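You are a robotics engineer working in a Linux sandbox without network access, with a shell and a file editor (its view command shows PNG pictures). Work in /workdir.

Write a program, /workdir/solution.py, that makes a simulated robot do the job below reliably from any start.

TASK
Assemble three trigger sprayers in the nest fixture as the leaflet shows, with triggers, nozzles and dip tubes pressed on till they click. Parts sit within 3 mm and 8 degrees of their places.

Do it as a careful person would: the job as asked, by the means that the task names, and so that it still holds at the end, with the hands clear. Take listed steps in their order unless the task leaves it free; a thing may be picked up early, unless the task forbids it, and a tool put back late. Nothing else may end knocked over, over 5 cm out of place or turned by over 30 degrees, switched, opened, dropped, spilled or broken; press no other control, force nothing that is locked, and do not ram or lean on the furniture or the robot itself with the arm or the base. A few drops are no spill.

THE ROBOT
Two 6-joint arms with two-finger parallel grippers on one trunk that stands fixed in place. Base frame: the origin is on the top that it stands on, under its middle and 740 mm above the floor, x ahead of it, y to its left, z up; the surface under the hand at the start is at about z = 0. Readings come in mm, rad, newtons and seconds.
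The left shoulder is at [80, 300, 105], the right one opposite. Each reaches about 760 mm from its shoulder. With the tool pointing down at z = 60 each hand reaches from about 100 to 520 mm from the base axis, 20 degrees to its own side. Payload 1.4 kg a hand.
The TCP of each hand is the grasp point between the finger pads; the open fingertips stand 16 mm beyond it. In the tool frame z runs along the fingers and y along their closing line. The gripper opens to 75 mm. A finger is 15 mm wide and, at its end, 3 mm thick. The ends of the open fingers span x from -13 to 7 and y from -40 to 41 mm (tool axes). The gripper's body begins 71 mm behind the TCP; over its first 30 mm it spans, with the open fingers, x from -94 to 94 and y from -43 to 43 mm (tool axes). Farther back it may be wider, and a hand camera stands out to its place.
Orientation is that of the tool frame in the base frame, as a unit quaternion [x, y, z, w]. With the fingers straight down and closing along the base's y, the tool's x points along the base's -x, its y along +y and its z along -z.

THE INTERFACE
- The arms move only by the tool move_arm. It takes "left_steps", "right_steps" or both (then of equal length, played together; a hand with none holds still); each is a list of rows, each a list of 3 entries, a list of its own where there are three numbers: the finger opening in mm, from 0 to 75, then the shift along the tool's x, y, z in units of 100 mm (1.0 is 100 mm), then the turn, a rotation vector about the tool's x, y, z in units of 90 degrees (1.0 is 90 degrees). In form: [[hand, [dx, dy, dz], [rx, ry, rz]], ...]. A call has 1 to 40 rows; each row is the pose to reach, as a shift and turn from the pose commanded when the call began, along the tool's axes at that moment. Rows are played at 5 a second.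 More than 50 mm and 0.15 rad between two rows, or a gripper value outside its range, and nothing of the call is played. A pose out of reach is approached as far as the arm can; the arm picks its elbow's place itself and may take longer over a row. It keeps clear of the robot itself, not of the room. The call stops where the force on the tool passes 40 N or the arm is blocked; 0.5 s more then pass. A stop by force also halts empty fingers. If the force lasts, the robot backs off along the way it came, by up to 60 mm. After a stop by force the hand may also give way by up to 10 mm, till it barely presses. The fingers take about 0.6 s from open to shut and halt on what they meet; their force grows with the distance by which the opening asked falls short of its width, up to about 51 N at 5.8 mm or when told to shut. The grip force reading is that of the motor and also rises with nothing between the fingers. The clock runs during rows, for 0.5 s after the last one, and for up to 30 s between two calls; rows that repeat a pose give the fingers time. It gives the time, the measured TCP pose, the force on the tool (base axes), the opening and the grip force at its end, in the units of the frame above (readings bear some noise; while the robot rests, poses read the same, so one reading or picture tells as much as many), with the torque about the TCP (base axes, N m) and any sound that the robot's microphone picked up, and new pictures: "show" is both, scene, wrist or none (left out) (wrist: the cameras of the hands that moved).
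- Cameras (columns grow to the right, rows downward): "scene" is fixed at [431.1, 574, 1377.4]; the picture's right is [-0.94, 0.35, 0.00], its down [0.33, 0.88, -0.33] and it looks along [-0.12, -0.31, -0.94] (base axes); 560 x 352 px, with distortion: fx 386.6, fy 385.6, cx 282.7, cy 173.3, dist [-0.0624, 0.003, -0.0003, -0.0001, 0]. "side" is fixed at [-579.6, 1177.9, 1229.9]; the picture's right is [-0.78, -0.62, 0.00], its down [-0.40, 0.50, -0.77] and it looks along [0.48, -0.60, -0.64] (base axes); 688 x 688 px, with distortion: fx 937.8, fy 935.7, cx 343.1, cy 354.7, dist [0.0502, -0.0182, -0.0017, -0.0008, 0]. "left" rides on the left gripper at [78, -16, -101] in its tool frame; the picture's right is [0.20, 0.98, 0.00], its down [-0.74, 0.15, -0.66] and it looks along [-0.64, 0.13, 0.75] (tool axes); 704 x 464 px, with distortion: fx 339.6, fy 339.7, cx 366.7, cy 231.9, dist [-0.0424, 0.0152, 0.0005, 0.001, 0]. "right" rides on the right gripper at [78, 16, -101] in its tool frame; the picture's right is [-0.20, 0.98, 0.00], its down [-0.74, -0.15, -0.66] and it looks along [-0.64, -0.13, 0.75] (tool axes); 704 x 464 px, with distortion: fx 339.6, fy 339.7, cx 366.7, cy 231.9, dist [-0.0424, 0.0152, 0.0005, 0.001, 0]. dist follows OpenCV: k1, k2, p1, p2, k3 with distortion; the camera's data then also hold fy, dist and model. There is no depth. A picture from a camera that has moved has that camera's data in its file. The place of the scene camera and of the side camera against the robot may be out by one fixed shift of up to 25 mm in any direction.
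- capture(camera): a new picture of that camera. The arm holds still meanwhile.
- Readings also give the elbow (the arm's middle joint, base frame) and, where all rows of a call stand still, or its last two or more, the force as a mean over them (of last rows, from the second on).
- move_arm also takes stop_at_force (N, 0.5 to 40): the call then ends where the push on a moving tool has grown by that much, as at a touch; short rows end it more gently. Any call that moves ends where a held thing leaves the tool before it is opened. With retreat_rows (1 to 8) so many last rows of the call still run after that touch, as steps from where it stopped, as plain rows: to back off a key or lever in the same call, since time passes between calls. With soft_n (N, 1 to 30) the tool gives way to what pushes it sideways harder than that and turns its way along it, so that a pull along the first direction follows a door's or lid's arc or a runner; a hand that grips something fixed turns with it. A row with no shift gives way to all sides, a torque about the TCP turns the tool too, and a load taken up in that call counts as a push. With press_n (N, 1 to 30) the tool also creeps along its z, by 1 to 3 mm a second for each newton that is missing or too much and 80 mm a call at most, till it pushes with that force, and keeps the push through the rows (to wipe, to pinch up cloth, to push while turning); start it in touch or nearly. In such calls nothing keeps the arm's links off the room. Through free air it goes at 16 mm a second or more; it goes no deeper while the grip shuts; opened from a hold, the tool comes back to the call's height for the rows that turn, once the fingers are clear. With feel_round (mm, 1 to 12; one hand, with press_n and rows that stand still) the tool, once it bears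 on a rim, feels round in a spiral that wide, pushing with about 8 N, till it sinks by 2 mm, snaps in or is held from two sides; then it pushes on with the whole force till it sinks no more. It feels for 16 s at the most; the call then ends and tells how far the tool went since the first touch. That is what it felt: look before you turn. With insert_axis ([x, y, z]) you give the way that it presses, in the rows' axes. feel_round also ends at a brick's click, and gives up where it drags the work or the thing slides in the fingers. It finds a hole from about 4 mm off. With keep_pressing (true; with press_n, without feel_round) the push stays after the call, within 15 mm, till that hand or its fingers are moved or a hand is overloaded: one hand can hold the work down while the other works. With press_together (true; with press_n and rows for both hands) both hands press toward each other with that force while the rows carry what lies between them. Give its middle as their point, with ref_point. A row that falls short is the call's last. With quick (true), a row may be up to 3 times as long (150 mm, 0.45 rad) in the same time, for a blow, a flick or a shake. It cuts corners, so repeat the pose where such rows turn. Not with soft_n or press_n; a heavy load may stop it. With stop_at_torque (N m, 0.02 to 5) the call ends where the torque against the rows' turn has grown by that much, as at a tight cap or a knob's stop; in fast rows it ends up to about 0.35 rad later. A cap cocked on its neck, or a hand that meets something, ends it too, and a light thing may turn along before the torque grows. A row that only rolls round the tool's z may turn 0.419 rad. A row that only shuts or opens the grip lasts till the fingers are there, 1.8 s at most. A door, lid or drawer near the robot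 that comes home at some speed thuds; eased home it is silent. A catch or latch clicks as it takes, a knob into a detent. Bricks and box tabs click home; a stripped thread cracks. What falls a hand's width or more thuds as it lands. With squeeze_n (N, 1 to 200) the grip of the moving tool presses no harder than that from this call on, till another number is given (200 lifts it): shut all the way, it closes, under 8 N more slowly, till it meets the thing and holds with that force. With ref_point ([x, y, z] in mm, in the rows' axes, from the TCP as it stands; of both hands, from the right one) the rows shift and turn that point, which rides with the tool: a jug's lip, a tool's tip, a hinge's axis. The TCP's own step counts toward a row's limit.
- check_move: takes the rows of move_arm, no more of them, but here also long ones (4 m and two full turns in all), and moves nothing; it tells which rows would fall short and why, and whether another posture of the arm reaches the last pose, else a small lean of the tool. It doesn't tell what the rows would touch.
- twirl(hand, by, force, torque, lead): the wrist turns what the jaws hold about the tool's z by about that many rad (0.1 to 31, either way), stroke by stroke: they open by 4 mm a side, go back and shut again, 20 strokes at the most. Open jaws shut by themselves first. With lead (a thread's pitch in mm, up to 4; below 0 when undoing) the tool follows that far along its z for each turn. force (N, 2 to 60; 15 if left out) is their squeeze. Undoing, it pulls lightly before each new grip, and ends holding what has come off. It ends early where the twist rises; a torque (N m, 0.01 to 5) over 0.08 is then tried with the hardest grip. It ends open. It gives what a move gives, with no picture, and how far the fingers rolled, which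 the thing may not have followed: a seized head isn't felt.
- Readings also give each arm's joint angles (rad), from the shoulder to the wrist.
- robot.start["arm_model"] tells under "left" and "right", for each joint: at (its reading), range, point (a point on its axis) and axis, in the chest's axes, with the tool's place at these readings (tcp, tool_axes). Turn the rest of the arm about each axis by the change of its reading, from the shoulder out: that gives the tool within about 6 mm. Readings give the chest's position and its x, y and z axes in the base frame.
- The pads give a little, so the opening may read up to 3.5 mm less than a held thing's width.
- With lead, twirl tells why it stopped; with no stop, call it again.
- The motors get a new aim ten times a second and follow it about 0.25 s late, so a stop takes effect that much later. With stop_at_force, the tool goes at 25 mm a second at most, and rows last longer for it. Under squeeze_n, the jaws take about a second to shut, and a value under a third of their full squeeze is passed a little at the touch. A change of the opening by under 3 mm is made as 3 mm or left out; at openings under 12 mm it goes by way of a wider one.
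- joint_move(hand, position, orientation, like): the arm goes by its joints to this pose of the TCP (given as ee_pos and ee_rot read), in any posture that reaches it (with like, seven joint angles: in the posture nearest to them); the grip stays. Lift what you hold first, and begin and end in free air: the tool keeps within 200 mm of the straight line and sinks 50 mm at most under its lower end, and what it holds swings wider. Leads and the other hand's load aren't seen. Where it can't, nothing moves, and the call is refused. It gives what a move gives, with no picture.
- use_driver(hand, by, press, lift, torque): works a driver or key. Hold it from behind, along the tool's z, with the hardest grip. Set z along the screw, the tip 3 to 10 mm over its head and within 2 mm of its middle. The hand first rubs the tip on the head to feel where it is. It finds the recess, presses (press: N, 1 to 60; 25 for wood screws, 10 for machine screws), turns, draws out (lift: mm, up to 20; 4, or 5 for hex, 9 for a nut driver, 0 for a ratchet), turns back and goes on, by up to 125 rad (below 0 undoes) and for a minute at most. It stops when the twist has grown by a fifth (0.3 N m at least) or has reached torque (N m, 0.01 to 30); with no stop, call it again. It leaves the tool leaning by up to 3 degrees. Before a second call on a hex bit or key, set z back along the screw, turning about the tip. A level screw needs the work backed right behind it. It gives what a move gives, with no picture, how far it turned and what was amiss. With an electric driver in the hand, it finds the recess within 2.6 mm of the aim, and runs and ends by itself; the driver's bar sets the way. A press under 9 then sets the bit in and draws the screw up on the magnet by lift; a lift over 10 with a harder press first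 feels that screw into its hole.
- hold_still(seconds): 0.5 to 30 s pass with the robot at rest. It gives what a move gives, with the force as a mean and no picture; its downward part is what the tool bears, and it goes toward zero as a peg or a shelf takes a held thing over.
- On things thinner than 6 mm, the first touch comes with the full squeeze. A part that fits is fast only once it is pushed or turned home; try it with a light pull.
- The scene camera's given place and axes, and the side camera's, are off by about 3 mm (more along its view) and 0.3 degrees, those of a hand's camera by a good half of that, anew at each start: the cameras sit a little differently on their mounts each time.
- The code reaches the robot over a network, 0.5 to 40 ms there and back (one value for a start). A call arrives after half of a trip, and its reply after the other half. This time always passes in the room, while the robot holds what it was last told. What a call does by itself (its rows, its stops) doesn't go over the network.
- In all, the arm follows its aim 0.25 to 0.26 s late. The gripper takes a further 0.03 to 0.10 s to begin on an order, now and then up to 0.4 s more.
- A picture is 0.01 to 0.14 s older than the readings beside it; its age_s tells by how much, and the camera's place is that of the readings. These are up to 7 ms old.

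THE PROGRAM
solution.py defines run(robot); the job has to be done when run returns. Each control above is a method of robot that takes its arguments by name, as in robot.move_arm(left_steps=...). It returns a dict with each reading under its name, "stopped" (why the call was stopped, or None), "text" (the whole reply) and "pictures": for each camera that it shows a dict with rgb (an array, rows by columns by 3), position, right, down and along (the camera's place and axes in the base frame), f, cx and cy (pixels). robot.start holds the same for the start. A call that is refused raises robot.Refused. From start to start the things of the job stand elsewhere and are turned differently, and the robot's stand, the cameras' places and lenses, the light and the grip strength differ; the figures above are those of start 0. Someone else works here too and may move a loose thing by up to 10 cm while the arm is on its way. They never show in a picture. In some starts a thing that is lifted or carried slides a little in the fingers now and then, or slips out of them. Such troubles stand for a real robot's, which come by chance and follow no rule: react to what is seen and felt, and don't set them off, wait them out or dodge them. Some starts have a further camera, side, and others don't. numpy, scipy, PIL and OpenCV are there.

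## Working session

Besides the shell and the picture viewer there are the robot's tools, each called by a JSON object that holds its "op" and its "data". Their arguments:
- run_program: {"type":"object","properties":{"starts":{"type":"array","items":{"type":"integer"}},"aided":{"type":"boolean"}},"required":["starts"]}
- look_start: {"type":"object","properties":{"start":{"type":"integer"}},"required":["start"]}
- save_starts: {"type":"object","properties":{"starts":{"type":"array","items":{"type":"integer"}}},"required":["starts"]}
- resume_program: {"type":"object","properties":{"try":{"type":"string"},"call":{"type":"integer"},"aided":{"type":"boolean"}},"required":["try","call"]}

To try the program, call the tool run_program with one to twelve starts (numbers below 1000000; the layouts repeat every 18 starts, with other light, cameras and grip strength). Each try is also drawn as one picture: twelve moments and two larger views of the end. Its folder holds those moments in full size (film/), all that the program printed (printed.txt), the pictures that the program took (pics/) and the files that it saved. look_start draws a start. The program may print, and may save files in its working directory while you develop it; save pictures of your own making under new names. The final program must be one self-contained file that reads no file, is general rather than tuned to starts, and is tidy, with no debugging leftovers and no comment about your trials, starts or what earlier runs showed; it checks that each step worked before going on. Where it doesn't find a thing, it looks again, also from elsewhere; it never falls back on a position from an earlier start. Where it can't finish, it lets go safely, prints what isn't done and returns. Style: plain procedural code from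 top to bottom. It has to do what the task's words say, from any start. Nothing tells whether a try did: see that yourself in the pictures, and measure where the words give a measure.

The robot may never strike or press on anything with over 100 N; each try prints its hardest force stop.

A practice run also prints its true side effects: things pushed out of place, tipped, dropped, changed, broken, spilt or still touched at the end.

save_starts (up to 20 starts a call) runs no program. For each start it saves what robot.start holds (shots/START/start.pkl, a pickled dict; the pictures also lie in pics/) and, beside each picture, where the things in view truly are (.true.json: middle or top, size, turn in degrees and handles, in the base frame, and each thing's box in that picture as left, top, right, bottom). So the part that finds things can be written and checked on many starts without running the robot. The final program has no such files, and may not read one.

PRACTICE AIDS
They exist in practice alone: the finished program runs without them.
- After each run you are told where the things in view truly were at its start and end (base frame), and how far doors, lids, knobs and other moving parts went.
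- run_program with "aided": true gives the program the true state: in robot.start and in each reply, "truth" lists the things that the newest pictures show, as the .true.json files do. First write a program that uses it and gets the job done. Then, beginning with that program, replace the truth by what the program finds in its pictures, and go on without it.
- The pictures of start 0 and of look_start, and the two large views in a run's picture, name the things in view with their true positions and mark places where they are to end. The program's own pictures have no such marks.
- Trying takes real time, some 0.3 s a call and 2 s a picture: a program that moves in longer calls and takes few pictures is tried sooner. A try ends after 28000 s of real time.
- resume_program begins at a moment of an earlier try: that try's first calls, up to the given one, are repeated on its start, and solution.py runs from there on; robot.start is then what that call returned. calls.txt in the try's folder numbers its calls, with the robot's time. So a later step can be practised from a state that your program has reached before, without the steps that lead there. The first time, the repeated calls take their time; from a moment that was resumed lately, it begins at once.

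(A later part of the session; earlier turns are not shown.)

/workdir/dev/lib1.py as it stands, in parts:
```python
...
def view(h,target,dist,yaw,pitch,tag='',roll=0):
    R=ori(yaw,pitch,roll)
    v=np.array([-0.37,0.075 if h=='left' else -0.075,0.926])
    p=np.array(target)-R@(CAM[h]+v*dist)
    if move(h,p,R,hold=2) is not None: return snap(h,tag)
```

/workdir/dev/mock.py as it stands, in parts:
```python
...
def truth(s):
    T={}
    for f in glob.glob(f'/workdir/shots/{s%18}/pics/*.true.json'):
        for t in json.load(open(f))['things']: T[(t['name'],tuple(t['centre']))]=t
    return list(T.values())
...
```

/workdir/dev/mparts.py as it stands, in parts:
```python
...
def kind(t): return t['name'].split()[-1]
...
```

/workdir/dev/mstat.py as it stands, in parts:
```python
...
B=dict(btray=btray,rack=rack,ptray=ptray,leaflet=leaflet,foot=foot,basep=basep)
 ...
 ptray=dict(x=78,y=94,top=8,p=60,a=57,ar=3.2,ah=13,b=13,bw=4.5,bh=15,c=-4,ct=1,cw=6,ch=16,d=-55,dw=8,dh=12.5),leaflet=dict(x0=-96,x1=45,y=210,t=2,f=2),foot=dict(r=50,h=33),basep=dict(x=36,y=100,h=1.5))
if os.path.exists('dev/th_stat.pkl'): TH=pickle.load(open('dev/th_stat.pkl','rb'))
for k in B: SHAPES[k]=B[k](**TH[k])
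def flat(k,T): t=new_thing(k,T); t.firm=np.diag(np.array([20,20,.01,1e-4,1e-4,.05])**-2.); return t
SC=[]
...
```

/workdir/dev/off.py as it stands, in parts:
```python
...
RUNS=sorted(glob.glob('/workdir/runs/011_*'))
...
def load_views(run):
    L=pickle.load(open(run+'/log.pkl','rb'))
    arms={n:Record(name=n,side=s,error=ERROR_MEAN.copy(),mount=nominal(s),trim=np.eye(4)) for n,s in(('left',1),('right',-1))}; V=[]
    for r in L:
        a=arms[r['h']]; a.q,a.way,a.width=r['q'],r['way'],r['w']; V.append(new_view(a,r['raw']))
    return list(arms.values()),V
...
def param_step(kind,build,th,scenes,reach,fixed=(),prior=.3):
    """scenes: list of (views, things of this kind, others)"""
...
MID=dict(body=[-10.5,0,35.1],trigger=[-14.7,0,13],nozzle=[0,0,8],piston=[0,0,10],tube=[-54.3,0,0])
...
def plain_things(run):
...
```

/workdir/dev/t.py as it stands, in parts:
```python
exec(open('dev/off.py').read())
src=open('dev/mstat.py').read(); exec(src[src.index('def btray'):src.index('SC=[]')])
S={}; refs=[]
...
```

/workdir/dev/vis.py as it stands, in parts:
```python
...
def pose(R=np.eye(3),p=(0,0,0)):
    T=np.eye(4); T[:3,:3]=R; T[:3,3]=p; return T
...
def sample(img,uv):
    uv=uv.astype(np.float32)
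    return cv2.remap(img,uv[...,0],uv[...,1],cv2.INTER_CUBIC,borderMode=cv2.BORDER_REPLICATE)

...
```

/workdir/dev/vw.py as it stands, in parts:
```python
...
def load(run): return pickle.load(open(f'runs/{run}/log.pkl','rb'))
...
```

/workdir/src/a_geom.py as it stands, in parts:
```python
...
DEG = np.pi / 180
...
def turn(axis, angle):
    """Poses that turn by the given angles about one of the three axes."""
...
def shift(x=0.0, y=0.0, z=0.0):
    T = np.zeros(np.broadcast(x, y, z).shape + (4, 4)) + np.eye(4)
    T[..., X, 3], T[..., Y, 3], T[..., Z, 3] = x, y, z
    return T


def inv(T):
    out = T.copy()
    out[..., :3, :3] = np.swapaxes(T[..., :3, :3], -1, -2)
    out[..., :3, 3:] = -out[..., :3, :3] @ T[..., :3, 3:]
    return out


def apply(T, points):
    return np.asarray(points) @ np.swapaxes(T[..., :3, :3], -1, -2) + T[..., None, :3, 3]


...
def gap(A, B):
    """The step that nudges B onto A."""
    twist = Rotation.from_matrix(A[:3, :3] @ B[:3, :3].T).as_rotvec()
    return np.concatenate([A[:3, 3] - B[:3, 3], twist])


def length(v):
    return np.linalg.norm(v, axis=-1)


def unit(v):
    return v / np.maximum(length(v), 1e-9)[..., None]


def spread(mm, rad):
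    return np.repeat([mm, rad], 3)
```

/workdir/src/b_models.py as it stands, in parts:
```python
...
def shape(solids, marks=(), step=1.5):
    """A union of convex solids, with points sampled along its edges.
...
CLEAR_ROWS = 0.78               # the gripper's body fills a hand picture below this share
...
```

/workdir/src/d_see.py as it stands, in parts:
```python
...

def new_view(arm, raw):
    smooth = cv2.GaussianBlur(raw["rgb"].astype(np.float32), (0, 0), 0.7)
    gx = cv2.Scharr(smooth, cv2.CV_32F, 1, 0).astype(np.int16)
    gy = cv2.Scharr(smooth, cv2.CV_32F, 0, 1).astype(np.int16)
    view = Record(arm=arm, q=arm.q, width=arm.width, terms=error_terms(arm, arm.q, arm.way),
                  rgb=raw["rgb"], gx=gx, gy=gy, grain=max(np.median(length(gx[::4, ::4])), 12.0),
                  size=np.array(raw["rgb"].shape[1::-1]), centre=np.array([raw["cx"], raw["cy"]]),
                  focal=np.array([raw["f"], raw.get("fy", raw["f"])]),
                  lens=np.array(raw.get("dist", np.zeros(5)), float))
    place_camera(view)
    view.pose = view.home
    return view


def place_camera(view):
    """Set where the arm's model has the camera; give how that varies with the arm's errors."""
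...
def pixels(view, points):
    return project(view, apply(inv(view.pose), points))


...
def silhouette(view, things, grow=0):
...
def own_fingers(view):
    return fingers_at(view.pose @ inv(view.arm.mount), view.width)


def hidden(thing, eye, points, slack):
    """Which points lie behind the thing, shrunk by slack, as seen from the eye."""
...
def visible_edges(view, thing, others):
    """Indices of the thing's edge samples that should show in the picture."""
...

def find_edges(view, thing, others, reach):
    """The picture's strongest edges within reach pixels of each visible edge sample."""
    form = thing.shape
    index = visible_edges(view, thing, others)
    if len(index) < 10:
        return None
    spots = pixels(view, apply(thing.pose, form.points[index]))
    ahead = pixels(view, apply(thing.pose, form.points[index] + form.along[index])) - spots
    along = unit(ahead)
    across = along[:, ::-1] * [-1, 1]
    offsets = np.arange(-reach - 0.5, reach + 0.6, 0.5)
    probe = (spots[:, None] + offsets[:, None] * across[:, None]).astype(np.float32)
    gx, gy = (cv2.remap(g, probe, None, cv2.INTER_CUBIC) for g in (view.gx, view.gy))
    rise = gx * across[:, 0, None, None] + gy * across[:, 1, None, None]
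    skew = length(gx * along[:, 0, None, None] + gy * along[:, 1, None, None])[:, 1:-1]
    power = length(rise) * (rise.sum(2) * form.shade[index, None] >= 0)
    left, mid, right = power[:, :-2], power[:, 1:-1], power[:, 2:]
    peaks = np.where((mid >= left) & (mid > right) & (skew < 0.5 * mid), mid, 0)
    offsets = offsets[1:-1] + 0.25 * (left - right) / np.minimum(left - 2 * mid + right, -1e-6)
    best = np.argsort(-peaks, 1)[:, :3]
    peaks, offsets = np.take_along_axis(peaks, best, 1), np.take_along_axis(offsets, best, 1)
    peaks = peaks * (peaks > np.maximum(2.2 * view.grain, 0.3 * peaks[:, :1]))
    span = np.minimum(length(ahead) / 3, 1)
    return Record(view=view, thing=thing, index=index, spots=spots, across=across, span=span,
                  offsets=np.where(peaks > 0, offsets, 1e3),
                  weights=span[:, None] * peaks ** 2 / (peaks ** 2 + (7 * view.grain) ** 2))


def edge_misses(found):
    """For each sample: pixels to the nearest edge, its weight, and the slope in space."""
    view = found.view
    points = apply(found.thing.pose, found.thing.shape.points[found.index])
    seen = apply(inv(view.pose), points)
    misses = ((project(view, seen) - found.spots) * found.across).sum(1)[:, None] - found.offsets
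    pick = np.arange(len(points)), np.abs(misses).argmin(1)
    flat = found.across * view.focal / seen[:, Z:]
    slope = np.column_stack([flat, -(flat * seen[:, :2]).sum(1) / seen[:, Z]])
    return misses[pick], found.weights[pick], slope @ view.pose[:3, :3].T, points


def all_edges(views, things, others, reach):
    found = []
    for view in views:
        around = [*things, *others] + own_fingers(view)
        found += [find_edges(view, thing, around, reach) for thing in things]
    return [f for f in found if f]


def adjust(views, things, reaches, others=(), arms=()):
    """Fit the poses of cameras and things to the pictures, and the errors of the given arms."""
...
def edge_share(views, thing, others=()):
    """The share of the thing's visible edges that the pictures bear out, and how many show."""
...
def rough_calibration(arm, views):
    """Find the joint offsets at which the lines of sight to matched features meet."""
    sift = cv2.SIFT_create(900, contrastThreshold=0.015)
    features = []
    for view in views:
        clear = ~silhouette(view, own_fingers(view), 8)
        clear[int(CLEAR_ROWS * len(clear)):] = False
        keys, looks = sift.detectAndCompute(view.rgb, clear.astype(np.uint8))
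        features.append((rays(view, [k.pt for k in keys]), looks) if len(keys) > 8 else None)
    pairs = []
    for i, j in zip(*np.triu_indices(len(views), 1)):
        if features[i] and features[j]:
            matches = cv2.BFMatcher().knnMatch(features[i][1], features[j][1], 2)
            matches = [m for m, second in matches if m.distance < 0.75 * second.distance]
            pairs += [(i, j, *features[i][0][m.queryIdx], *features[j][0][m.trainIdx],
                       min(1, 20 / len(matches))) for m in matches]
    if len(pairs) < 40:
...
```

View /workdir/view/a.png

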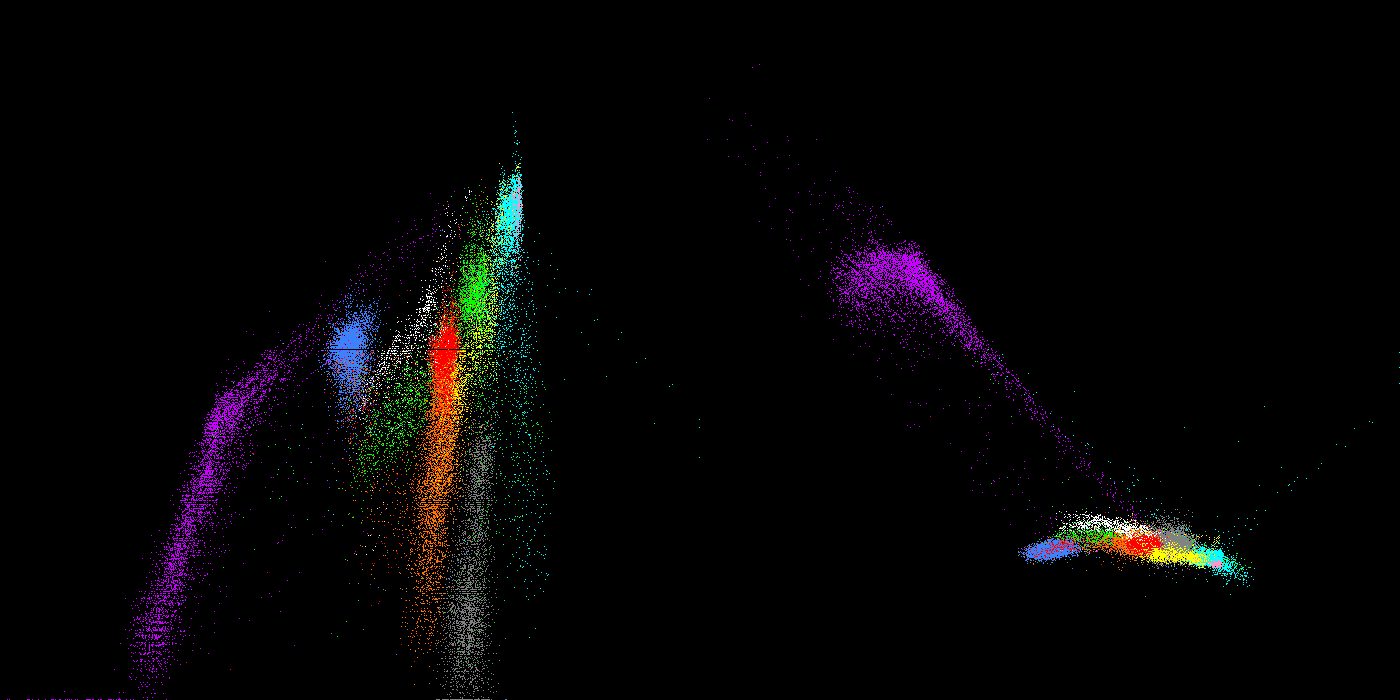

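```bash
cd /workdir && python3 - <<'E'
s=open('src/d_see.py').read()
s=s.replace('''def new_view(arm, raw):
''','''def colour_maps(arm, rgb):
    """How much each pixel looks like each material, judged against the table's blue."""
    logs = np.log(cv2.GaussianBlur(rgb.astype(np.float32), (0, 0), 1.1) + 8)
    red, green, blue = np.moveaxis(logs, 2, 0)
    table = (blue - red > 0.25) & (blue - green < 0.75 * (blue - red)) & (blue > 4)
    if table.mean() > 0.03:
        arm.table_colour = np.median(logs[table], 0)
    red, green, blue = np.moveaxis(logs - arm.table_colour, 2, 0)
    warm, tint = red - blue, (red + blue) / 2 - green

    def ramp(values, low, high):
        return np.clip((values - low) / (high - low), 0, 1)

    solid = ramp(warm + 2.5 * tint, 0.08, 0.28)
    maps = {"solid": solid, "violet": ramp(tint, 0.12, 0.36), "dark": ramp(green, -0.4, -0.8),
            "pale": ramp(tint, 0.02, 0.045) * ramp(tint, 0.2, 0.12) * ramp(green - warm, -0.7, -0.5),
            "cream": solid * np.maximum(ramp(warm - 3 * tint, 0.3, 0.4) * ramp(green, -0.8, -0.5),
                                        ramp(green, 0.25, 0.45))}
    return {name: (255 * values).astype(np.uint8) for name, values in maps.items()}


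def new_view(arm, raw):
''').replace('''                  lens=np.array(raw.get("dist", np.zeros(5)), float))
    place_camera(view)
    view.pose = view.home
''','''                  lens=np.array(raw.get("dist", np.zeros(5)), float),
                  colours=colour_maps(arm, raw["rgb"]))
    place_camera(view)
    view.pose = view.home
    view.clear = ~silhouette(view, own_fingers(view), 4)
    view.clear[int(CLEAR_ROWS * view.size[1]):] = False
''').replace('''        clear = ~silhouette(view, own_fingers(view), 8)
        clear[int(CLEAR_ROWS * len(clear)):] = False
        keys, looks = sift.detectAndCompute(view.rgb, clear.astype(np.uint8))
''','''        clear = cv2.erode(view.clear.astype(np.uint8), None, iterations=6)
        keys, looks = sift.detectAndCompute(view.rgb, clear)
''')
a=s.index('def find_edges'); b=s.index('def edge_misses')
s=s[:a]+'''def find_edges(view, thing, others, reach):
    """The picture's strongest edges within reach pixels of each visible edge sample.

    A wide search goes by the outline of the thing's colour alone, which is never ambiguous.
    """
    form = thing.shape
    index = visible_edges(view, thing, others)
    wide = reach > 3.5 and not thing.kind.startswith("finger")
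    if wide and len(index):
        eye = view.pose[:3, 3]
        beside = apply(thing.pose, form.points[index] + 0.8 * (form.n1 + form.n2)[index])
        behind = beside + 300 * unit(beside - eye)
        alike = [o for o in [thing, *others] if o.kind in VIOLET or thing.kind not in VIOLET]
        index = index[~np.any([hidden(o, eye, behind, 0) for o in alike], 0)]
    if len(index) < 10:
        return None
    spots = pixels(view, apply(thing.pose, form.points[index]))
    ahead = pixels(view, apply(thing.pose, (form.points + form.along)[index])) - spots
    along = unit(ahead)
    across = along[:, ::-1] * [-1, 1]
    offsets = np.arange(-reach - 0.5, reach + 0.6, 0.5)
    probe = (spots[:, None] + offsets[:, None] * across[:, None]).astype(np.float32)
    if wide:
        outward = pixels(view, apply(thing.pose, (form.points + form.n1 + form.n2)[index])) - spots
        outward = (across * np.sign((across * outward).sum(1, keepdims=True)))[:, None]
        colour = view.colours["violet" if thing.kind in VIOLET else "solid"]
        power = sum(share * cv2.remap(colour, (probe + far * outward).astype(np.float32), None,
                                      cv2.INTER_LINEAR, borderMode=cv2.BORDER_REPLICATE)
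                    for far, share in ((-2, 1.0), (-0.7, 1.0), (0.7, -1.0), (2, -1.0), (4, -0.5)))
        power, skew, grain = np.maximum(power, 0), 0, 35
    else:
        gx, gy = (cv2.remap(g, probe, None, cv2.INTER_CUBIC) for g in (view.gx, view.gy))
        rise = gx * across[:, 0, None, None] + gy * across[:, 1, None, None]
        skew = length(gx * along[:, 0, None, None] + gy * along[:, 1, None, None])[:, 1:-1]
        power, grain = length(rise) * (rise.sum(2) * form.shade[index, None] >= 0), view.grain
    left, mid, right = power[:, :-2], power[:, 1:-1], power[:, 2:]
    peaks = np.where((mid >= left) & (mid > right) & (skew < 0.5 * mid), mid, 0)
    offsets = offsets[1:-1] + 0.25 * (left - right) / np.minimum(left - 2 * mid + right, -1e-6)
    best = np.argsort(-peaks, 1)[:, :3]
    peaks, offsets = np.take_along_axis(peaks, best, 1), np.take_along_axis(offsets, best, 1)
    peaks = peaks * (peaks > np.maximum(2.2 * grain, 0.3 * peaks[:, :1]))
    span = np.minimum(length(ahead) / 3, 1)
    return Record(view=view, thing=thing, index=index, spots=spots, across=across, span=span,
                  offsets=np.where(peaks > 0, offsets, 1e3),
                  weights=span[:, None] * peaks ** 2 / (peaks ** 2 + (7 * grain) ** 2))


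'''+s[b:]
s=s.replace('''        around = [*things, *others] + own_fingers(view)
        found += [find_edges(view, thing, around, reach) for thing in things]
''','''        around = list({id(t): t for t in [*things, *others] if in_sight(view, t)}.values())
        around += own_fingers(view)
        found += [find_edges(view, t, around, reach) for t in things if in_sight(view, t)]
''').replace('''def all_edges(''','''def in_sight(view, thing):
    x, y, z = apply(inv(view.pose) @ thing.pose, [thing.shape.middle])[0]
    size = thing.shape.radius
    return (abs(x) < 1.2 * z + 1.6 * size and -0.8 * z - 1.3 * size < y < 0.45 * z + 1.1 * size
            and length([x, y, z]) < 500 + size)


def all_edges(''')
open('src/d_see.py','w').write(s)
s=open('dev/mstat.py').read()
s=s[:s.index('SC=[]')]+'''SC=[]
cal=pickle.load(open('dev/cal0.pkl','rb')); out={}
for run in [RUNS[i] for i in eval(sys.argv[1])]:
    arms,V=load_views(run); lf=[t for t in truth(int(run[-3:])) if t['name']=='leaflet'][0]
    for a,(m,e) in zip(arms,cal[run]): a.mount,a.error=m,e
    for v in V: place_camera(v); v.pose=v.home
    tu=min([t['centre'] for t in truth(int(run[-3:])) if 'tube' in t['name']],key=lambda c:c[1]); F=shift(tu[0]+142,tu[1]-187)
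    T=[flat('fixture',F),flat('btray',F@shift(-11,289)),flat('rack',F@shift(-152,234)),flat('ptray',F@shift(-104,-273)),flat('leaflet',shift(*lf['centre'][:2])@turn(Z,(lf['yaw']+90)*DEG)),flat('foot',shift(0,0)),flat('basep',shift(60,300)),flat('basep',shift(60,-300))]
    P=plain_things(run)
    for p in P:
        if p.kind not in('nozzle','piston'): p.firm=np.diag(spread(3,.03)**-2.)
    T+=P; adjust(V,T,(20,14,10,7,5),arms=arms); SC.append((arms,V,T)); out[run]=SC[-1]
for reach in eval(sys.argv[2]):
    for arms,V,T in SC: adjust(V,T,(reach,),arms=arms)
    if len(sys.argv)>3:
      for k in B: param_step(k,B[k],TH[k],[(V,[t for t in T if t.kind==k],T) for a,V,T in SC],reach,['t'] if k=='leaflet' else [])
for k in B: print(k,{a:round(b,1) for a,b in TH[k].items()})
pickle.dump(TH,open('dev/th_stat.pkl','wb'))
for arms,V,T in SC:
    print(T[0].pose[:2,3],*[(gap(inv(T[0].pose)@t.pose,np.eye(4))*[1,1,1,1,1,1/DEG])[[0,1,5]] for t in T[1:4]],*[t.pose[:2,3] for t in T[5:8]],np.array([edge_share(V,t,T)[0] for t in T[:8]]))
for k in MID: 
    D=np.array([np.r_[(inv(t.home)@t.pose)[:3,3],edge_share(V,t,T)[0]] for a,V,T in SC for t in T if t.kind==k]); print(k,D.mean(0),D.std(0))
pickle.dump({r:([(a.mount,a.error) for a in arms],[v.pose for v in V],[(t.kind,t.pose) for t in T]) for r,(arms,V,T) in out.items()},open('dev/cal3.pkl','wb'))
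E=np.array([a.error for arms,V,T in SC for a in arms])/DEG
print(E.mean(0).reshape(-1,6)); print(E.std(0).reshape(-1,6))
print([np.sqrt(np.mean([gap(v.pose,v.home)**2 for v in V if v.arm is a],0))*spread(1,1/DEG) for arms,V,T in SC[:3] for a in arms])
'''
open('dev/mstat.py','w').write(s)
import pickle
TH=pickle.load(open('dev/th_stat.pkl','rb')); TH['ptray']=dict(x=81,y=98,top=8,p=62,a=57,ar=3.1,ah=11,b=12,bw=4.4,bh=14,c=-5,ct=1,cw=6.4,ch=16,d=-57,dw=7.6,dh=11.5); TH['leaflet'].update(y=210,x1=52)
pickle.dump(TH,open('dev/th_stat.pkl','wb'))
E
time python3 dev/mstat.py "0,1,3,5,6" "5,4,4,3,3,2,2,2" fit
```

```text
Traceback (most recent call last):
  File "/workdir/dev/mstat.py", line 28, in <module>
    T+=P; adjust(V,T,(20,14,10,7,5),arms=arms); SC.append((arms,V,T)); out[run]=SC[-1]
          ~~~~~~^^^^^^^^^^^^^^^^^^^^^^^^^^^^^^
  File "/workdir/src/d_see.py", line 230, in adjust
    edges = all_edges(views, things, others, reach)
  File "/workdir/src/d_see.py", line 217, in all_edges
    found += [find_edges(view, t, around, reach) for t in things if in_sight(view, t)]
              ~~~~~~~~~~^^^^^^^^^^^^^^^^^^^^^^^^
  File "/workdir/src/d_see.py", line 158, in find_edges
    alike = [o for o in [thing, *others] if o.kind in VIOLET or thing.kind not in VIOLET]
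                                                      ^^^^^^
NameError: name 'VIOLET' is not defined

real	0m1.429s
user	0m1.405s
sys	0m0.214s
```

```bash
cd /workdir && ls src dev runs | head -100 && wc -l src/* dev/*.py
```

```text
dev:
cal0.pkl
cal1.pkl
cal2.pkl
dv.py
err.py
exp.py
fix.pkl
kin.py
lib0.py
lib1.py
mask_left.npy
mask_right.npy
mfing.py
mfix.py
mock.py
mont.py
mparts.py
mstat.py
off.py
overview.py
pfit.py
rough.py
t.py
th_body.pkl
th_nozzle.pkl
th_piston.pkl
th_stat.pkl
th_trigger.pkl
th_tube.pkl
vis.py
vw.py

runs:
002_start1
003_start0
004_start0
005_start0
005_start19
006_start0
006_start18
006_start36
007_start18
007_start54
008_start16
008_start8
008_start9
009_start16
009_start8
009_start9
010_start0
010_start18
011_start110
011_start112
011_start113
011_start115
011_start116
011_start117
011_start118
011_start123
011_start124

src:
a_geom.py
b_models.py
c_arm.py
d_see.py
   75 src/a_geom.py
  163 src/b_models.py
  165 src/c_arm.py
  333 src/d_see.py
   29 dev/dv.py
   44 dev/err.py
   39 dev/exp.py
   32 dev/kin.py
   33 dev/lib0.py
   39 dev/lib1.py
   39 dev/mfing.py
   29 dev/mfix.py
   31 dev/mock.py
   10 dev/mont.py
   78 dev/mparts.py
   42 dev/mstat.py
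   84 dev/off.py
   12 dev/overview.py
   42 dev/pfit.py
   35 dev/rough.py
   29 dev/t.py
  118 dev/vis.py
   14 dev/vw.py
 1515 total
```

```bash
cd /workdir && cat src/a_geom.py src/b_models.py
```

```text
"""Assemble three trigger sprayers in the nest fixture.

The hand cameras find the fixture, the trays and the loose parts by fitting edge
models to their pictures; the same fits calibrate the arms. Each part is then
picked, turned or passed on by way of the table where need be, lined up with its
seat by sight, pressed home and checked. Lengths are in mm, angles in rad, and a
pose is a 4 x 4 matrix.
"""
from types import SimpleNamespace as Record

import cv2
import numpy as np
from scipy.spatial import ConvexHull
from scipy.spatial.transform import Rotation

DEG = np.pi / 180
X, Y, Z = 0, 1, 2


# ---------------------------------------------------------------- poses

def turn(axis, angle):
    """Poses that turn by the given angles about one of the three axes."""
    angle = np.asarray(angle, float)
    i, j = (axis + 1) % 3, (axis + 2) % 3
    T = np.zeros(angle.shape + (4, 4)) + np.eye(4)
    T[..., i, i] = T[..., j, j] = np.cos(angle)
    T[..., j, i] = np.sin(angle)
    T[..., i, j] = -np.sin(angle)
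    return T


def shift(x=0.0, y=0.0, z=0.0):
    T = np.zeros(np.broadcast(x, y, z).shape + (4, 4)) + np.eye(4)
    T[..., X, 3], T[..., Y, 3], T[..., Z, 3] = x, y, z
    return T


def inv(T):
    out = T.copy()
    out[..., :3, :3] = np.swapaxes(T[..., :3, :3], -1, -2)
    out[..., :3, 3:] = -out[..., :3, :3] @ T[..., :3, 3:]
    return out


def apply(T, points):
    return np.asarray(points) @ np.swapaxes(T[..., :3, :3], -1, -2) + T[..., None, :3, 3]


def nudge(T, step):
    """T shifted by step[:3] and turned about its own origin by step[3:]."""
    out = T.copy()
    out[:3, :3] = cv2.Rodrigues(np.asarray(step[3:], float))[0] @ T[:3, :3]
    out[:3, 3] += step[:3]
    return out


def gap(A, B):
    """The step that nudges B onto A."""
    twist = Rotation.from_matrix(A[:3, :3] @ B[:3, :3].T).as_rotvec()
    return np.concatenate([A[:3, 3] - B[:3, 3], twist])


def length(v):
    return np.linalg.norm(v, axis=-1)


def unit(v):
    return v / np.maximum(length(v), 1e-9)[..., None]


def spread(mm, rad):
    return np.repeat([mm, rad], 3)


# ---------------------------------------------------------------- shapes

def rect(x0, x1, y0, y1, z):
    return [(x0, y0, z), (x1, y0, z), (x1, y1, z), (x0, y1, z)]


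def square(x, y, half, z):
    return rect(x - half, x + half, y - half, y + half, z)


def box(x0, x1, y0, y1, z0, z1):
    return rect(x0, x1, y0, y1, z0) + rect(x0, x1, y0, y1, z1)


def ring(x, y, z, radius, axis=Z, count=24):
    angles = np.arange(count) * 2 * np.pi / count
    return [(x + a, y + b, z) if axis == Z else (x, y + a, z + b)
            for a, b in zip(radius * np.sin(angles), radius * np.cos(angles))]


def depth_in(planes, points):
    return -(points @ planes[:, :3].T + planes[:, 3]).max(-1)


def shape(solids, marks=(), step=1.5):
    """A union of convex solids, with points sampled along its edges.

    A mark is an outline drawn on a face: (corners, the face's normal, shade), where
    the shade is 1 if it is darker inside, -1 if lighter and 0 if either.
    """
    solids = [np.array(s, float) for s in solids]
    hulls = [ConvexHull(s) for s in solids]
    planes = [h.equations[np.unique(h.equations.round(3) + 0.0, axis=0, return_index=True)[1]]
              for h in hulls]
    edges = []
    for k, hull in enumerate(hulls):
        for i, corners in enumerate(hull.points[hull.simplices]):
            for c, j in enumerate(hull.neighbors[i]):
                n1, n2 = hull.equations[i, :3], hull.equations[j, :3]
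                if j > i and n1 @ n2 < 0.9995:
                    edges.append((corners[c - 1], corners[c - 2], n1, n2, n1 @ n2 < 0.94, k, 0))
    for corners, normal, shade in marks:
        A = np.array(corners, float)
        sense = np.sign(np.cross(A[1] - A[0], A[2] - A[1]) @ normal)
        edges += [(a, b, normal, normal, True, -1, shade * sense)
                  for a, b in zip(A, np.roll(A, -1, 0))]
    rows = []
    for a, b, n1, n2, *rest in edges:
        count = max(1, round(length(b - a) / step))
        rows += [(*(a + (b - a) * (i + 0.5) / count), *(b - a) / count, *n1, *n2, *rest)
                 for i in range(count)]
    rows = np.array(rows)
    P, N1, N2, owner = rows[:, :3], rows[:, 6:9], rows[:, 9:12], rows[:, 13]

    def filled(points):
        return np.any([(depth_in(p, points) > 0) & (owner != k) for k, p in enumerate(planes)], 0)

    keep = ~(filled(P + 0.1 * N1 - 0.02 * N2) & filled(P + 0.1 * N2 - 0.02 * N1))
    for A, B in ((N1, N2), (N2, N1)):
        beyond = P + 0.3 * unit(B - A * (A * B).sum(1, keepdims=True))
        keep &= ~filled(beyond - 0.12 * A) | filled(beyond + 0.12 * A)
    rows = rows[keep | (owner < 0)]
    corners = np.vstack(solids)
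    middle = (corners.min(0) + corners.max(0)) / 2
    return Record(solids=solids, planes=planes, corners=corners, middle=middle,
                  radius=length(corners - middle).max(), points=rows[:, :3], along=rows[:, 3:6],
                  n1=rows[:, 6:9], n2=rows[:, 9:12], sharp=rows[:, 12] > 0, mark=rows[:, 13] < 0,
                  shade=rows[:, 14])


TIP = 15.5                      # the fingertips' place along the tool's z
FINGER = np.array([             # z, back, front, inner face, outer face
    [TIP, -5.95, 6.1, -0.09, 2.85], [-11.1, -29.1, 6.1, 0.75, 7.65],
    [-42, -57, 6.5, 2.83, 20.3], [-52, -68, 6.6, 3.5, 23.5], [-70, -94, 6.6, 3.5, 23.5]])


def finger_shape(side):
    levels = [rect(back, front, side * inner, side * outer, z)
              for z, back, front, inner, outer in FINGER]
    form = shape([a + b for a, b in zip(levels, levels[1:])])
    form.sharp[:] = False
    form.n1[form.points[:, Z] < -41] = 0
    return form


NEST_PITCH, PLATE = 85.0, 14.0


def pockets(pitch, floor):
    solids = []
    for y in (-pitch, 0, pitch):
        near, far = y - 21.55, y + 21.55
        solids += [box(-34.4, -15.8, near, far, floor, floor + 14),
                   box(27.2, 36, near, far, floor, floor + 33.7)
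                   + rect(30.2, 36, near, far, floor + 37.7)]
        solids += [box(-15.8, 27.2, y + s * 14.63, y + s * 21.55, floor, floor + 14.8)
                   + rect(-15.8, 27.2, y + s * 16.6, y + s * 21.55, floor + 16.8) for s in (-1, 1)]
    return solids


def plate(x, y, top, bevel):
    return box(-x, x, -y, y, 0, top - bevel) + rect(bevel - x, x - bevel, bevel - y, y - bevel, top)


def fixture_shape():
    bolts = [ring(x, y, PLATE, 6, count=6) + ring(x, y, PLATE + 3.4, 6, count=6)
             for x in (-36.5, 36.5) for y in (-128, 128)]
    return shape([plate(48.55, 140.05, PLATE, 2.1)] + pockets(NEST_PITCH, PLATE) + bolts, step=3)


def lathe(axis, x, z, *steps):
    """A round solid from pairs of (place along the axis, radius)."""
    return sum((ring(x, 0, at, r) if axis == Z else ring(at, 0, z, r, X) for at, r in steps), [])


POST, BORE, COLLAR = 3.65, -14.6, 29.5      # a body's x of post and bore, and z of its collar


def body_shape():
    solids = [rect(-14.7, 17.4, -11.6, 11.6, 0) + rect(-17.7, 21, -13.94, 13.94, 5.3)
              + rect(-18.6, 21, -13.94, 13.94, 33.8),
              rect(-6.4, 21, -13.94, 13.94, 33.8) + rect(-5.3, 17.25, -11.6, 11.6, 47),
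              square(POST, 0, 5.06, 47) + square(POST, 0, 5.06, 58.3) + square(POST, 0, 3.56, 59.9),
              lathe(Z, POST, 0, (59.9, 3.67), (68.3, 3.67), (70.5, 2.56)),
              lathe(Z, BORE, 0, (33.8, 7.27), (49.1, 7.27)),
              lathe(X, 0, COLLAR, (-25.4, 6.9), (-18.6, 6.9)),
              lathe(X, 0, COLLAR, (-42, 14.8), (-41.2, 15.7), (-25.5, 15.7))]
    return shape(solids, [(ring(BORE, 0, 49.1, 5.16), (0, 0, 1), 1),
                          (ring(-42, 0, COLLAR, 3.64, X), (-1, 0, 0), 1)])


def piston_shape():
    return shape([lathe(Z, 0, 0, (0, 3.3), (1.2, 4.9), (20, 4.9))],
                 [(ring(0, 0, 20, 1.85, count=12), (0, 0, 1), 1)], 1.0)


def trigger_shape():
    ribs = [[(x, y, z) for y in (-8.33, 8.33) for z in heights] for x, heights in zip(
        np.linspace(-8.33, -37.55, 5),
        ((8.3, 12.28), (8.66, 11.5), (10.34, 13.5), (14.5, 17.7), (21.4, 25)))]
    hub = square(0, 0, 8.33, 0) + square(0, 0, 8.33, 12.28)
    return shape([hub] + [a + b for a, b in zip(ribs, ribs[1:])],
                 [(square(0, 0, 5.22, 12.28), (0, 0, 1), 0)], 1.2)


def nozzle_shape():
    return shape([square(0, 0, 8.5, 0) + square(0, 0, 8.5, 13.14) + square(0, 0, 6.6, 15.63)],
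                 [(ring(0, 0, 15.7, 2.96), (0, 0, 1), -1)], 1.0)


def tube_shape():
    return shape([lathe(X, 0, 0, (-108, 1.92), (-21.06, 1.92)),
                  lathe(X, 0, 0, (-21.06, 3.9), (-19.56, 5.92), (-8.66, 5.92)),
                  lathe(X, 0, 0, (-8.66, 3.05), (-0.9, 3.05), (0, 1.9))])


CLEAR_ROWS = 0.78               # the gripper's body fills a hand picture below this share

SHAPES = {"finger+": finger_shape(1), "finger-": finger_shape(-1), "fixture": fixture_shape(),
          "body": body_shape(), "piston": piston_shape(), "trigger": trigger_shape(),
          "nozzle": nozzle_shape(), "tube": tube_shape()}
```

```bash
cd /workdir && cat src/c_arm.py
```

```text
# ---------------------------------------------------------------- the arms

UPPER_ARM, FOREARM, WRIST, ELBOW_BEND = 264.0, 252.24, 73.9, 0.24017
JOINT_MIN = np.array([-2.583, -1.536, 0.035, -1.536, 0.035, -2.059])
JOINT_MAX = np.array([2.583, 2.059, 3.054, 1.536, 3.107, 2.059])
FRICTION = np.array([1.0, 2.5, 3.0, 8.0, 8.0, 9.0]) * 1e-3      # rad by which a joint trails
STIFFNESS = np.array([250, 300, 350, 17, 15, 10]) * 1e3         # N mm per rad


def links(arm, q):
    """Frames of the six joints and of the tool."""
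    q = np.moveaxis(np.asarray(q, float), -1, 0)
    s = arm.side
    steps = (shift(60, 300 * s, 104.9) @ turn(Z, -s * q[0]),
             shift(20) @ turn(Y, q[1]),
             shift(z=UPPER_ARM) @ turn(Y, q[2] - ELBOW_BEND),
             shift(z=FOREARM) @ turn(Y, q[3] + ELBOW_BEND),
             shift(z=WRIST) @ turn(X, -s * (q[4] - np.pi / 2)),
             turn(Z, -s * q[5]),
             shift(44, 0, 166.4))
    frames = [steps[0]]
    for step in steps[1:]:
        frames.append(frames[-1] @ step)
    return frames


def tool_at(arm, q):
    return links(arm, q)[-1]


def joints_for(arm, T):
    """Joint angles for tool poses; nan where the arm is too short."""
    s = arm.side
    wrist = (shift(-60, -300 * s, -104.9) @ T @ shift(-44, 0, -166.4))[..., :3, 3]
    swing = np.arctan2(wrist[..., Y], wrist[..., X])
    M = turn(Z, -swing) @ T
    dip = np.arctan2(M[..., X, Z], M[..., Z, Z]) % (2 * np.pi)
    out = np.hypot(wrist[..., X], wrist[..., Y]) - 20 - WRIST * np.sin(dip)
    up = wrist[..., Z] - WRIST * np.cos(dip)
    fold = (out ** 2 + up ** 2 - UPPER_ARM ** 2 - FOREARM ** 2) / (2 * UPPER_ARM * FOREARM)
    elbow = np.arccos(np.where(np.abs(fold) < 0.97, fold, np.nan))
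    lean = np.arctan2(out, up) - np.arctan2(FOREARM * np.sin(elbow),
                                            UPPER_ARM + FOREARM * np.cos(elbow))
    return np.stack([-s * swing, lean, elbow + ELBOW_BEND, dip - lean - elbow - ELBOW_BEND,
                     np.pi / 2 + s * np.arcsin(np.clip(M[..., Y, Z], -1, 1)),
                     -s * np.arctan2(M[..., Y, X], M[..., Y, Y])], -1)


def leeway(q):
    """How far the joints stay from their limits."""
    return np.nan_to_num(np.minimum(q - JOINT_MIN, JOINT_MAX - q).min(-1), nan=-1.0)


def jacobian(arm, q, point=None):
    frames = links(arm, q)
    point = frames[-1][:3, 3] if point is None else point
    s = arm.side
    axes = np.array([sign * F[:3, k] for F, k, sign
                     in zip(frames, (Z, Y, Y, Y, X, Z), (-s, 1, 1, 1, -s, -s))])
    return np.vstack([np.cross(axes, point - np.array(frames[:6])[:, :3, 3]).T, axes.T])


def error_terms(arm, q, way):
    """How the true joint angles depart from those read: offsets, sag and backlash."""
    frames = links(arm, q)
    weight = -0.013 * jacobian(arm, q, (frames[5] @ shift(z=15))[:3, 3])[Z]
    weight[:3] -= 0.010 * jacobian(arm, q, (frames[2] + frames[3])[:3, 3] / 2)[Z, :3]
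    weight[:2] -= 0.006 * jacobian(arm, q, frames[2][:3, 3])[Z, :2]
    weight[3:] = -0.007 * jacobian(arm, q, (frames[5] @ shift(z=60))[:3, 3])[Z, 3:]
    middle = np.array([0, 0.3, 1.6, 1.0, 1.57, 0])
    return np.hstack([np.eye(6), np.diag(weight), np.diag(q - middle), np.diag(way)])


ERROR_MEAN = DEG * np.concatenate([np.zeros(6), [0, 0.06, 0.18, 0, 0, 0], np.zeros(6),
                                   [-0.1, 0, 0, 0, 0, 0]])
ERROR_SPREAD = DEG * np.concatenate([[1.5, 1.5, 1.5, 4, 4, 4], [0.01, 0.05, 0.1, 0.5, 0.5, 0.01],
                                     np.full(6, 0.3), np.full(6, 0.05)])


def true_joints(arm, q):
    return q + error_terms(arm, q, arm.way) @ arm.error


def read_joints(arm, true):
    """The readings at which the joints truly stand at the given angles."""
    return 2 * true - arm.error[:6] - true_joints(arm, true - arm.error[:6])


def tool_pose(arm):
    return arm.trim @ tool_at(arm, true_joints(arm, arm.q))


def reported_pose(reply, name):
    T = shift(*reply[name + "_ee_pos"])
    T[:3, :3] = Rotation.from_quat(reply[name + "_ee_rot"]).as_matrix()
    return T


def take_readings(arm, reply):
    """Merge the joint and pose readings, which are each a little noisy."""
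    q = np.delete(np.array(reply[arm.name + "_joint angles"], float), 2)
    noise = spread(0.15, 0.0008)
    J = jacobian(arm, q) / noise[:, None]
    miss = gap(reported_pose(reply, arm.name), tool_at(arm, q)) / noise
    arm.q = q + np.linalg.solve(J.T @ J + np.eye(6) / 0.0007 ** 2, J.T @ miss)
    arm.width = float(reply[arm.name + "_width"])
    arm.force = np.array(reply.get(arm.name + "_mean force", reply[arm.name + "_wrist_force"]))


def play(job, arm, aims, **options):
    """Command a run of joint angles, one a row. False if the robot cut it short."""
    poses = tool_at(arm, np.clip(aims, JOINT_MIN + 0.004, JOINT_MAX - 0.004))
    rows = []
    for before, after in zip([arm.aim, *poses], poses):
        step = gap(after, before)
        parts = int(max(length(step[:3]) / 49, length(step[3:]) / 0.147)) + 1
        rows += [nudge(before, step * (k + 1) / parts) for k in range(parts)]
    for first in range(0, len(rows), 40):
        chunk = rows[first:first + 40]
        steps = [gap(inv(arm.aim) @ T, np.eye(4)) for T in chunk]
        reply = job.robot.move_arm(**options, **{arm.name + "_steps": [
            [float(arm.opening), (s[:3] / 100).tolist(), (s[3:] / (90 * DEG)).tolist()]
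            for s in steps]})
        before = arm.q
        take_readings(arm, reply)
        arm.way = np.clip(arm.way + (arm.q - before) / 0.002, -1, 1)
        job.clicks += "click" in reply["text"]
        if reply["stopped"] or "out of reach" in reply["text"]:
            line = np.array([nudge(A, gap(B, A) * u) for A, B in zip([arm.aim, *chunk], chunk)
                             for u in np.linspace(0, 1, 25)])
            miss = (line - tool_at(arm, arm.q)) * [100, 100, 100, 1]
            arm.aim = line[np.argmin((miss ** 2).sum((1, 2)))]
            if length(gap(arm.aim, tool_at(arm, arm.q)) / spread(10, 0.06)) > 1:
                arm.aim = tool_at(arm, arm.q)
            return False
        arm.aim = chunk[-1]
    return True


def follow(job, arm, route, pace=40.0, rest=2, **options):
    """Move through true joint angles at up to pace mm a row, allowing for friction."""
    points = np.array([arm.q] + [read_joints(arm, q) for q in route])
    lag = joints_for(arm, arm.aim) - arm.q - arm.bias
    aims = [points[0] + lag + arm.bias]
    for before, after in zip(points, points[1:]):
        lag = np.clip(lag + 3 * (after - before), -FRICTION, FRICTION)
        aims += list(np.linspace(aims[-1], after + lag + arm.bias, 9)[1:])
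    poses = tool_at(arm, aims)
    steps = np.array([gap(B, A) for A, B in zip(poses, poses[1:])])
    run = np.cumsum([0, *np.maximum(length(steps[:, :3]), 320 * length(steps[:, 3:])) + 1e-6])
    count = int(run[-1] / pace) + 2
    speed = np.minimum(1, np.minimum(np.arange(count), np.arange(count)[::-1]) * 0.5 + 0.5)
    marks = np.concatenate([np.cumsum(speed) / speed.sum(), np.ones(rest)]) * run[-1]
    done = play(job, arm, np.transpose([np.interp(marks, run, a) for a in np.transpose(aims)]),
                **options)
    if done and run[-1] > 60:
        arm.bias += 0.5 * np.clip(points[-1] - arm.q, -0.03, 0.03)
    return done


def set_fingers(job, arm, opening, rows=2, **options):
    arm.opening = float(np.clip(opening, 0, 75))
    return play(job, arm, [joints_for(arm, arm.aim)] * rows, **options)
```

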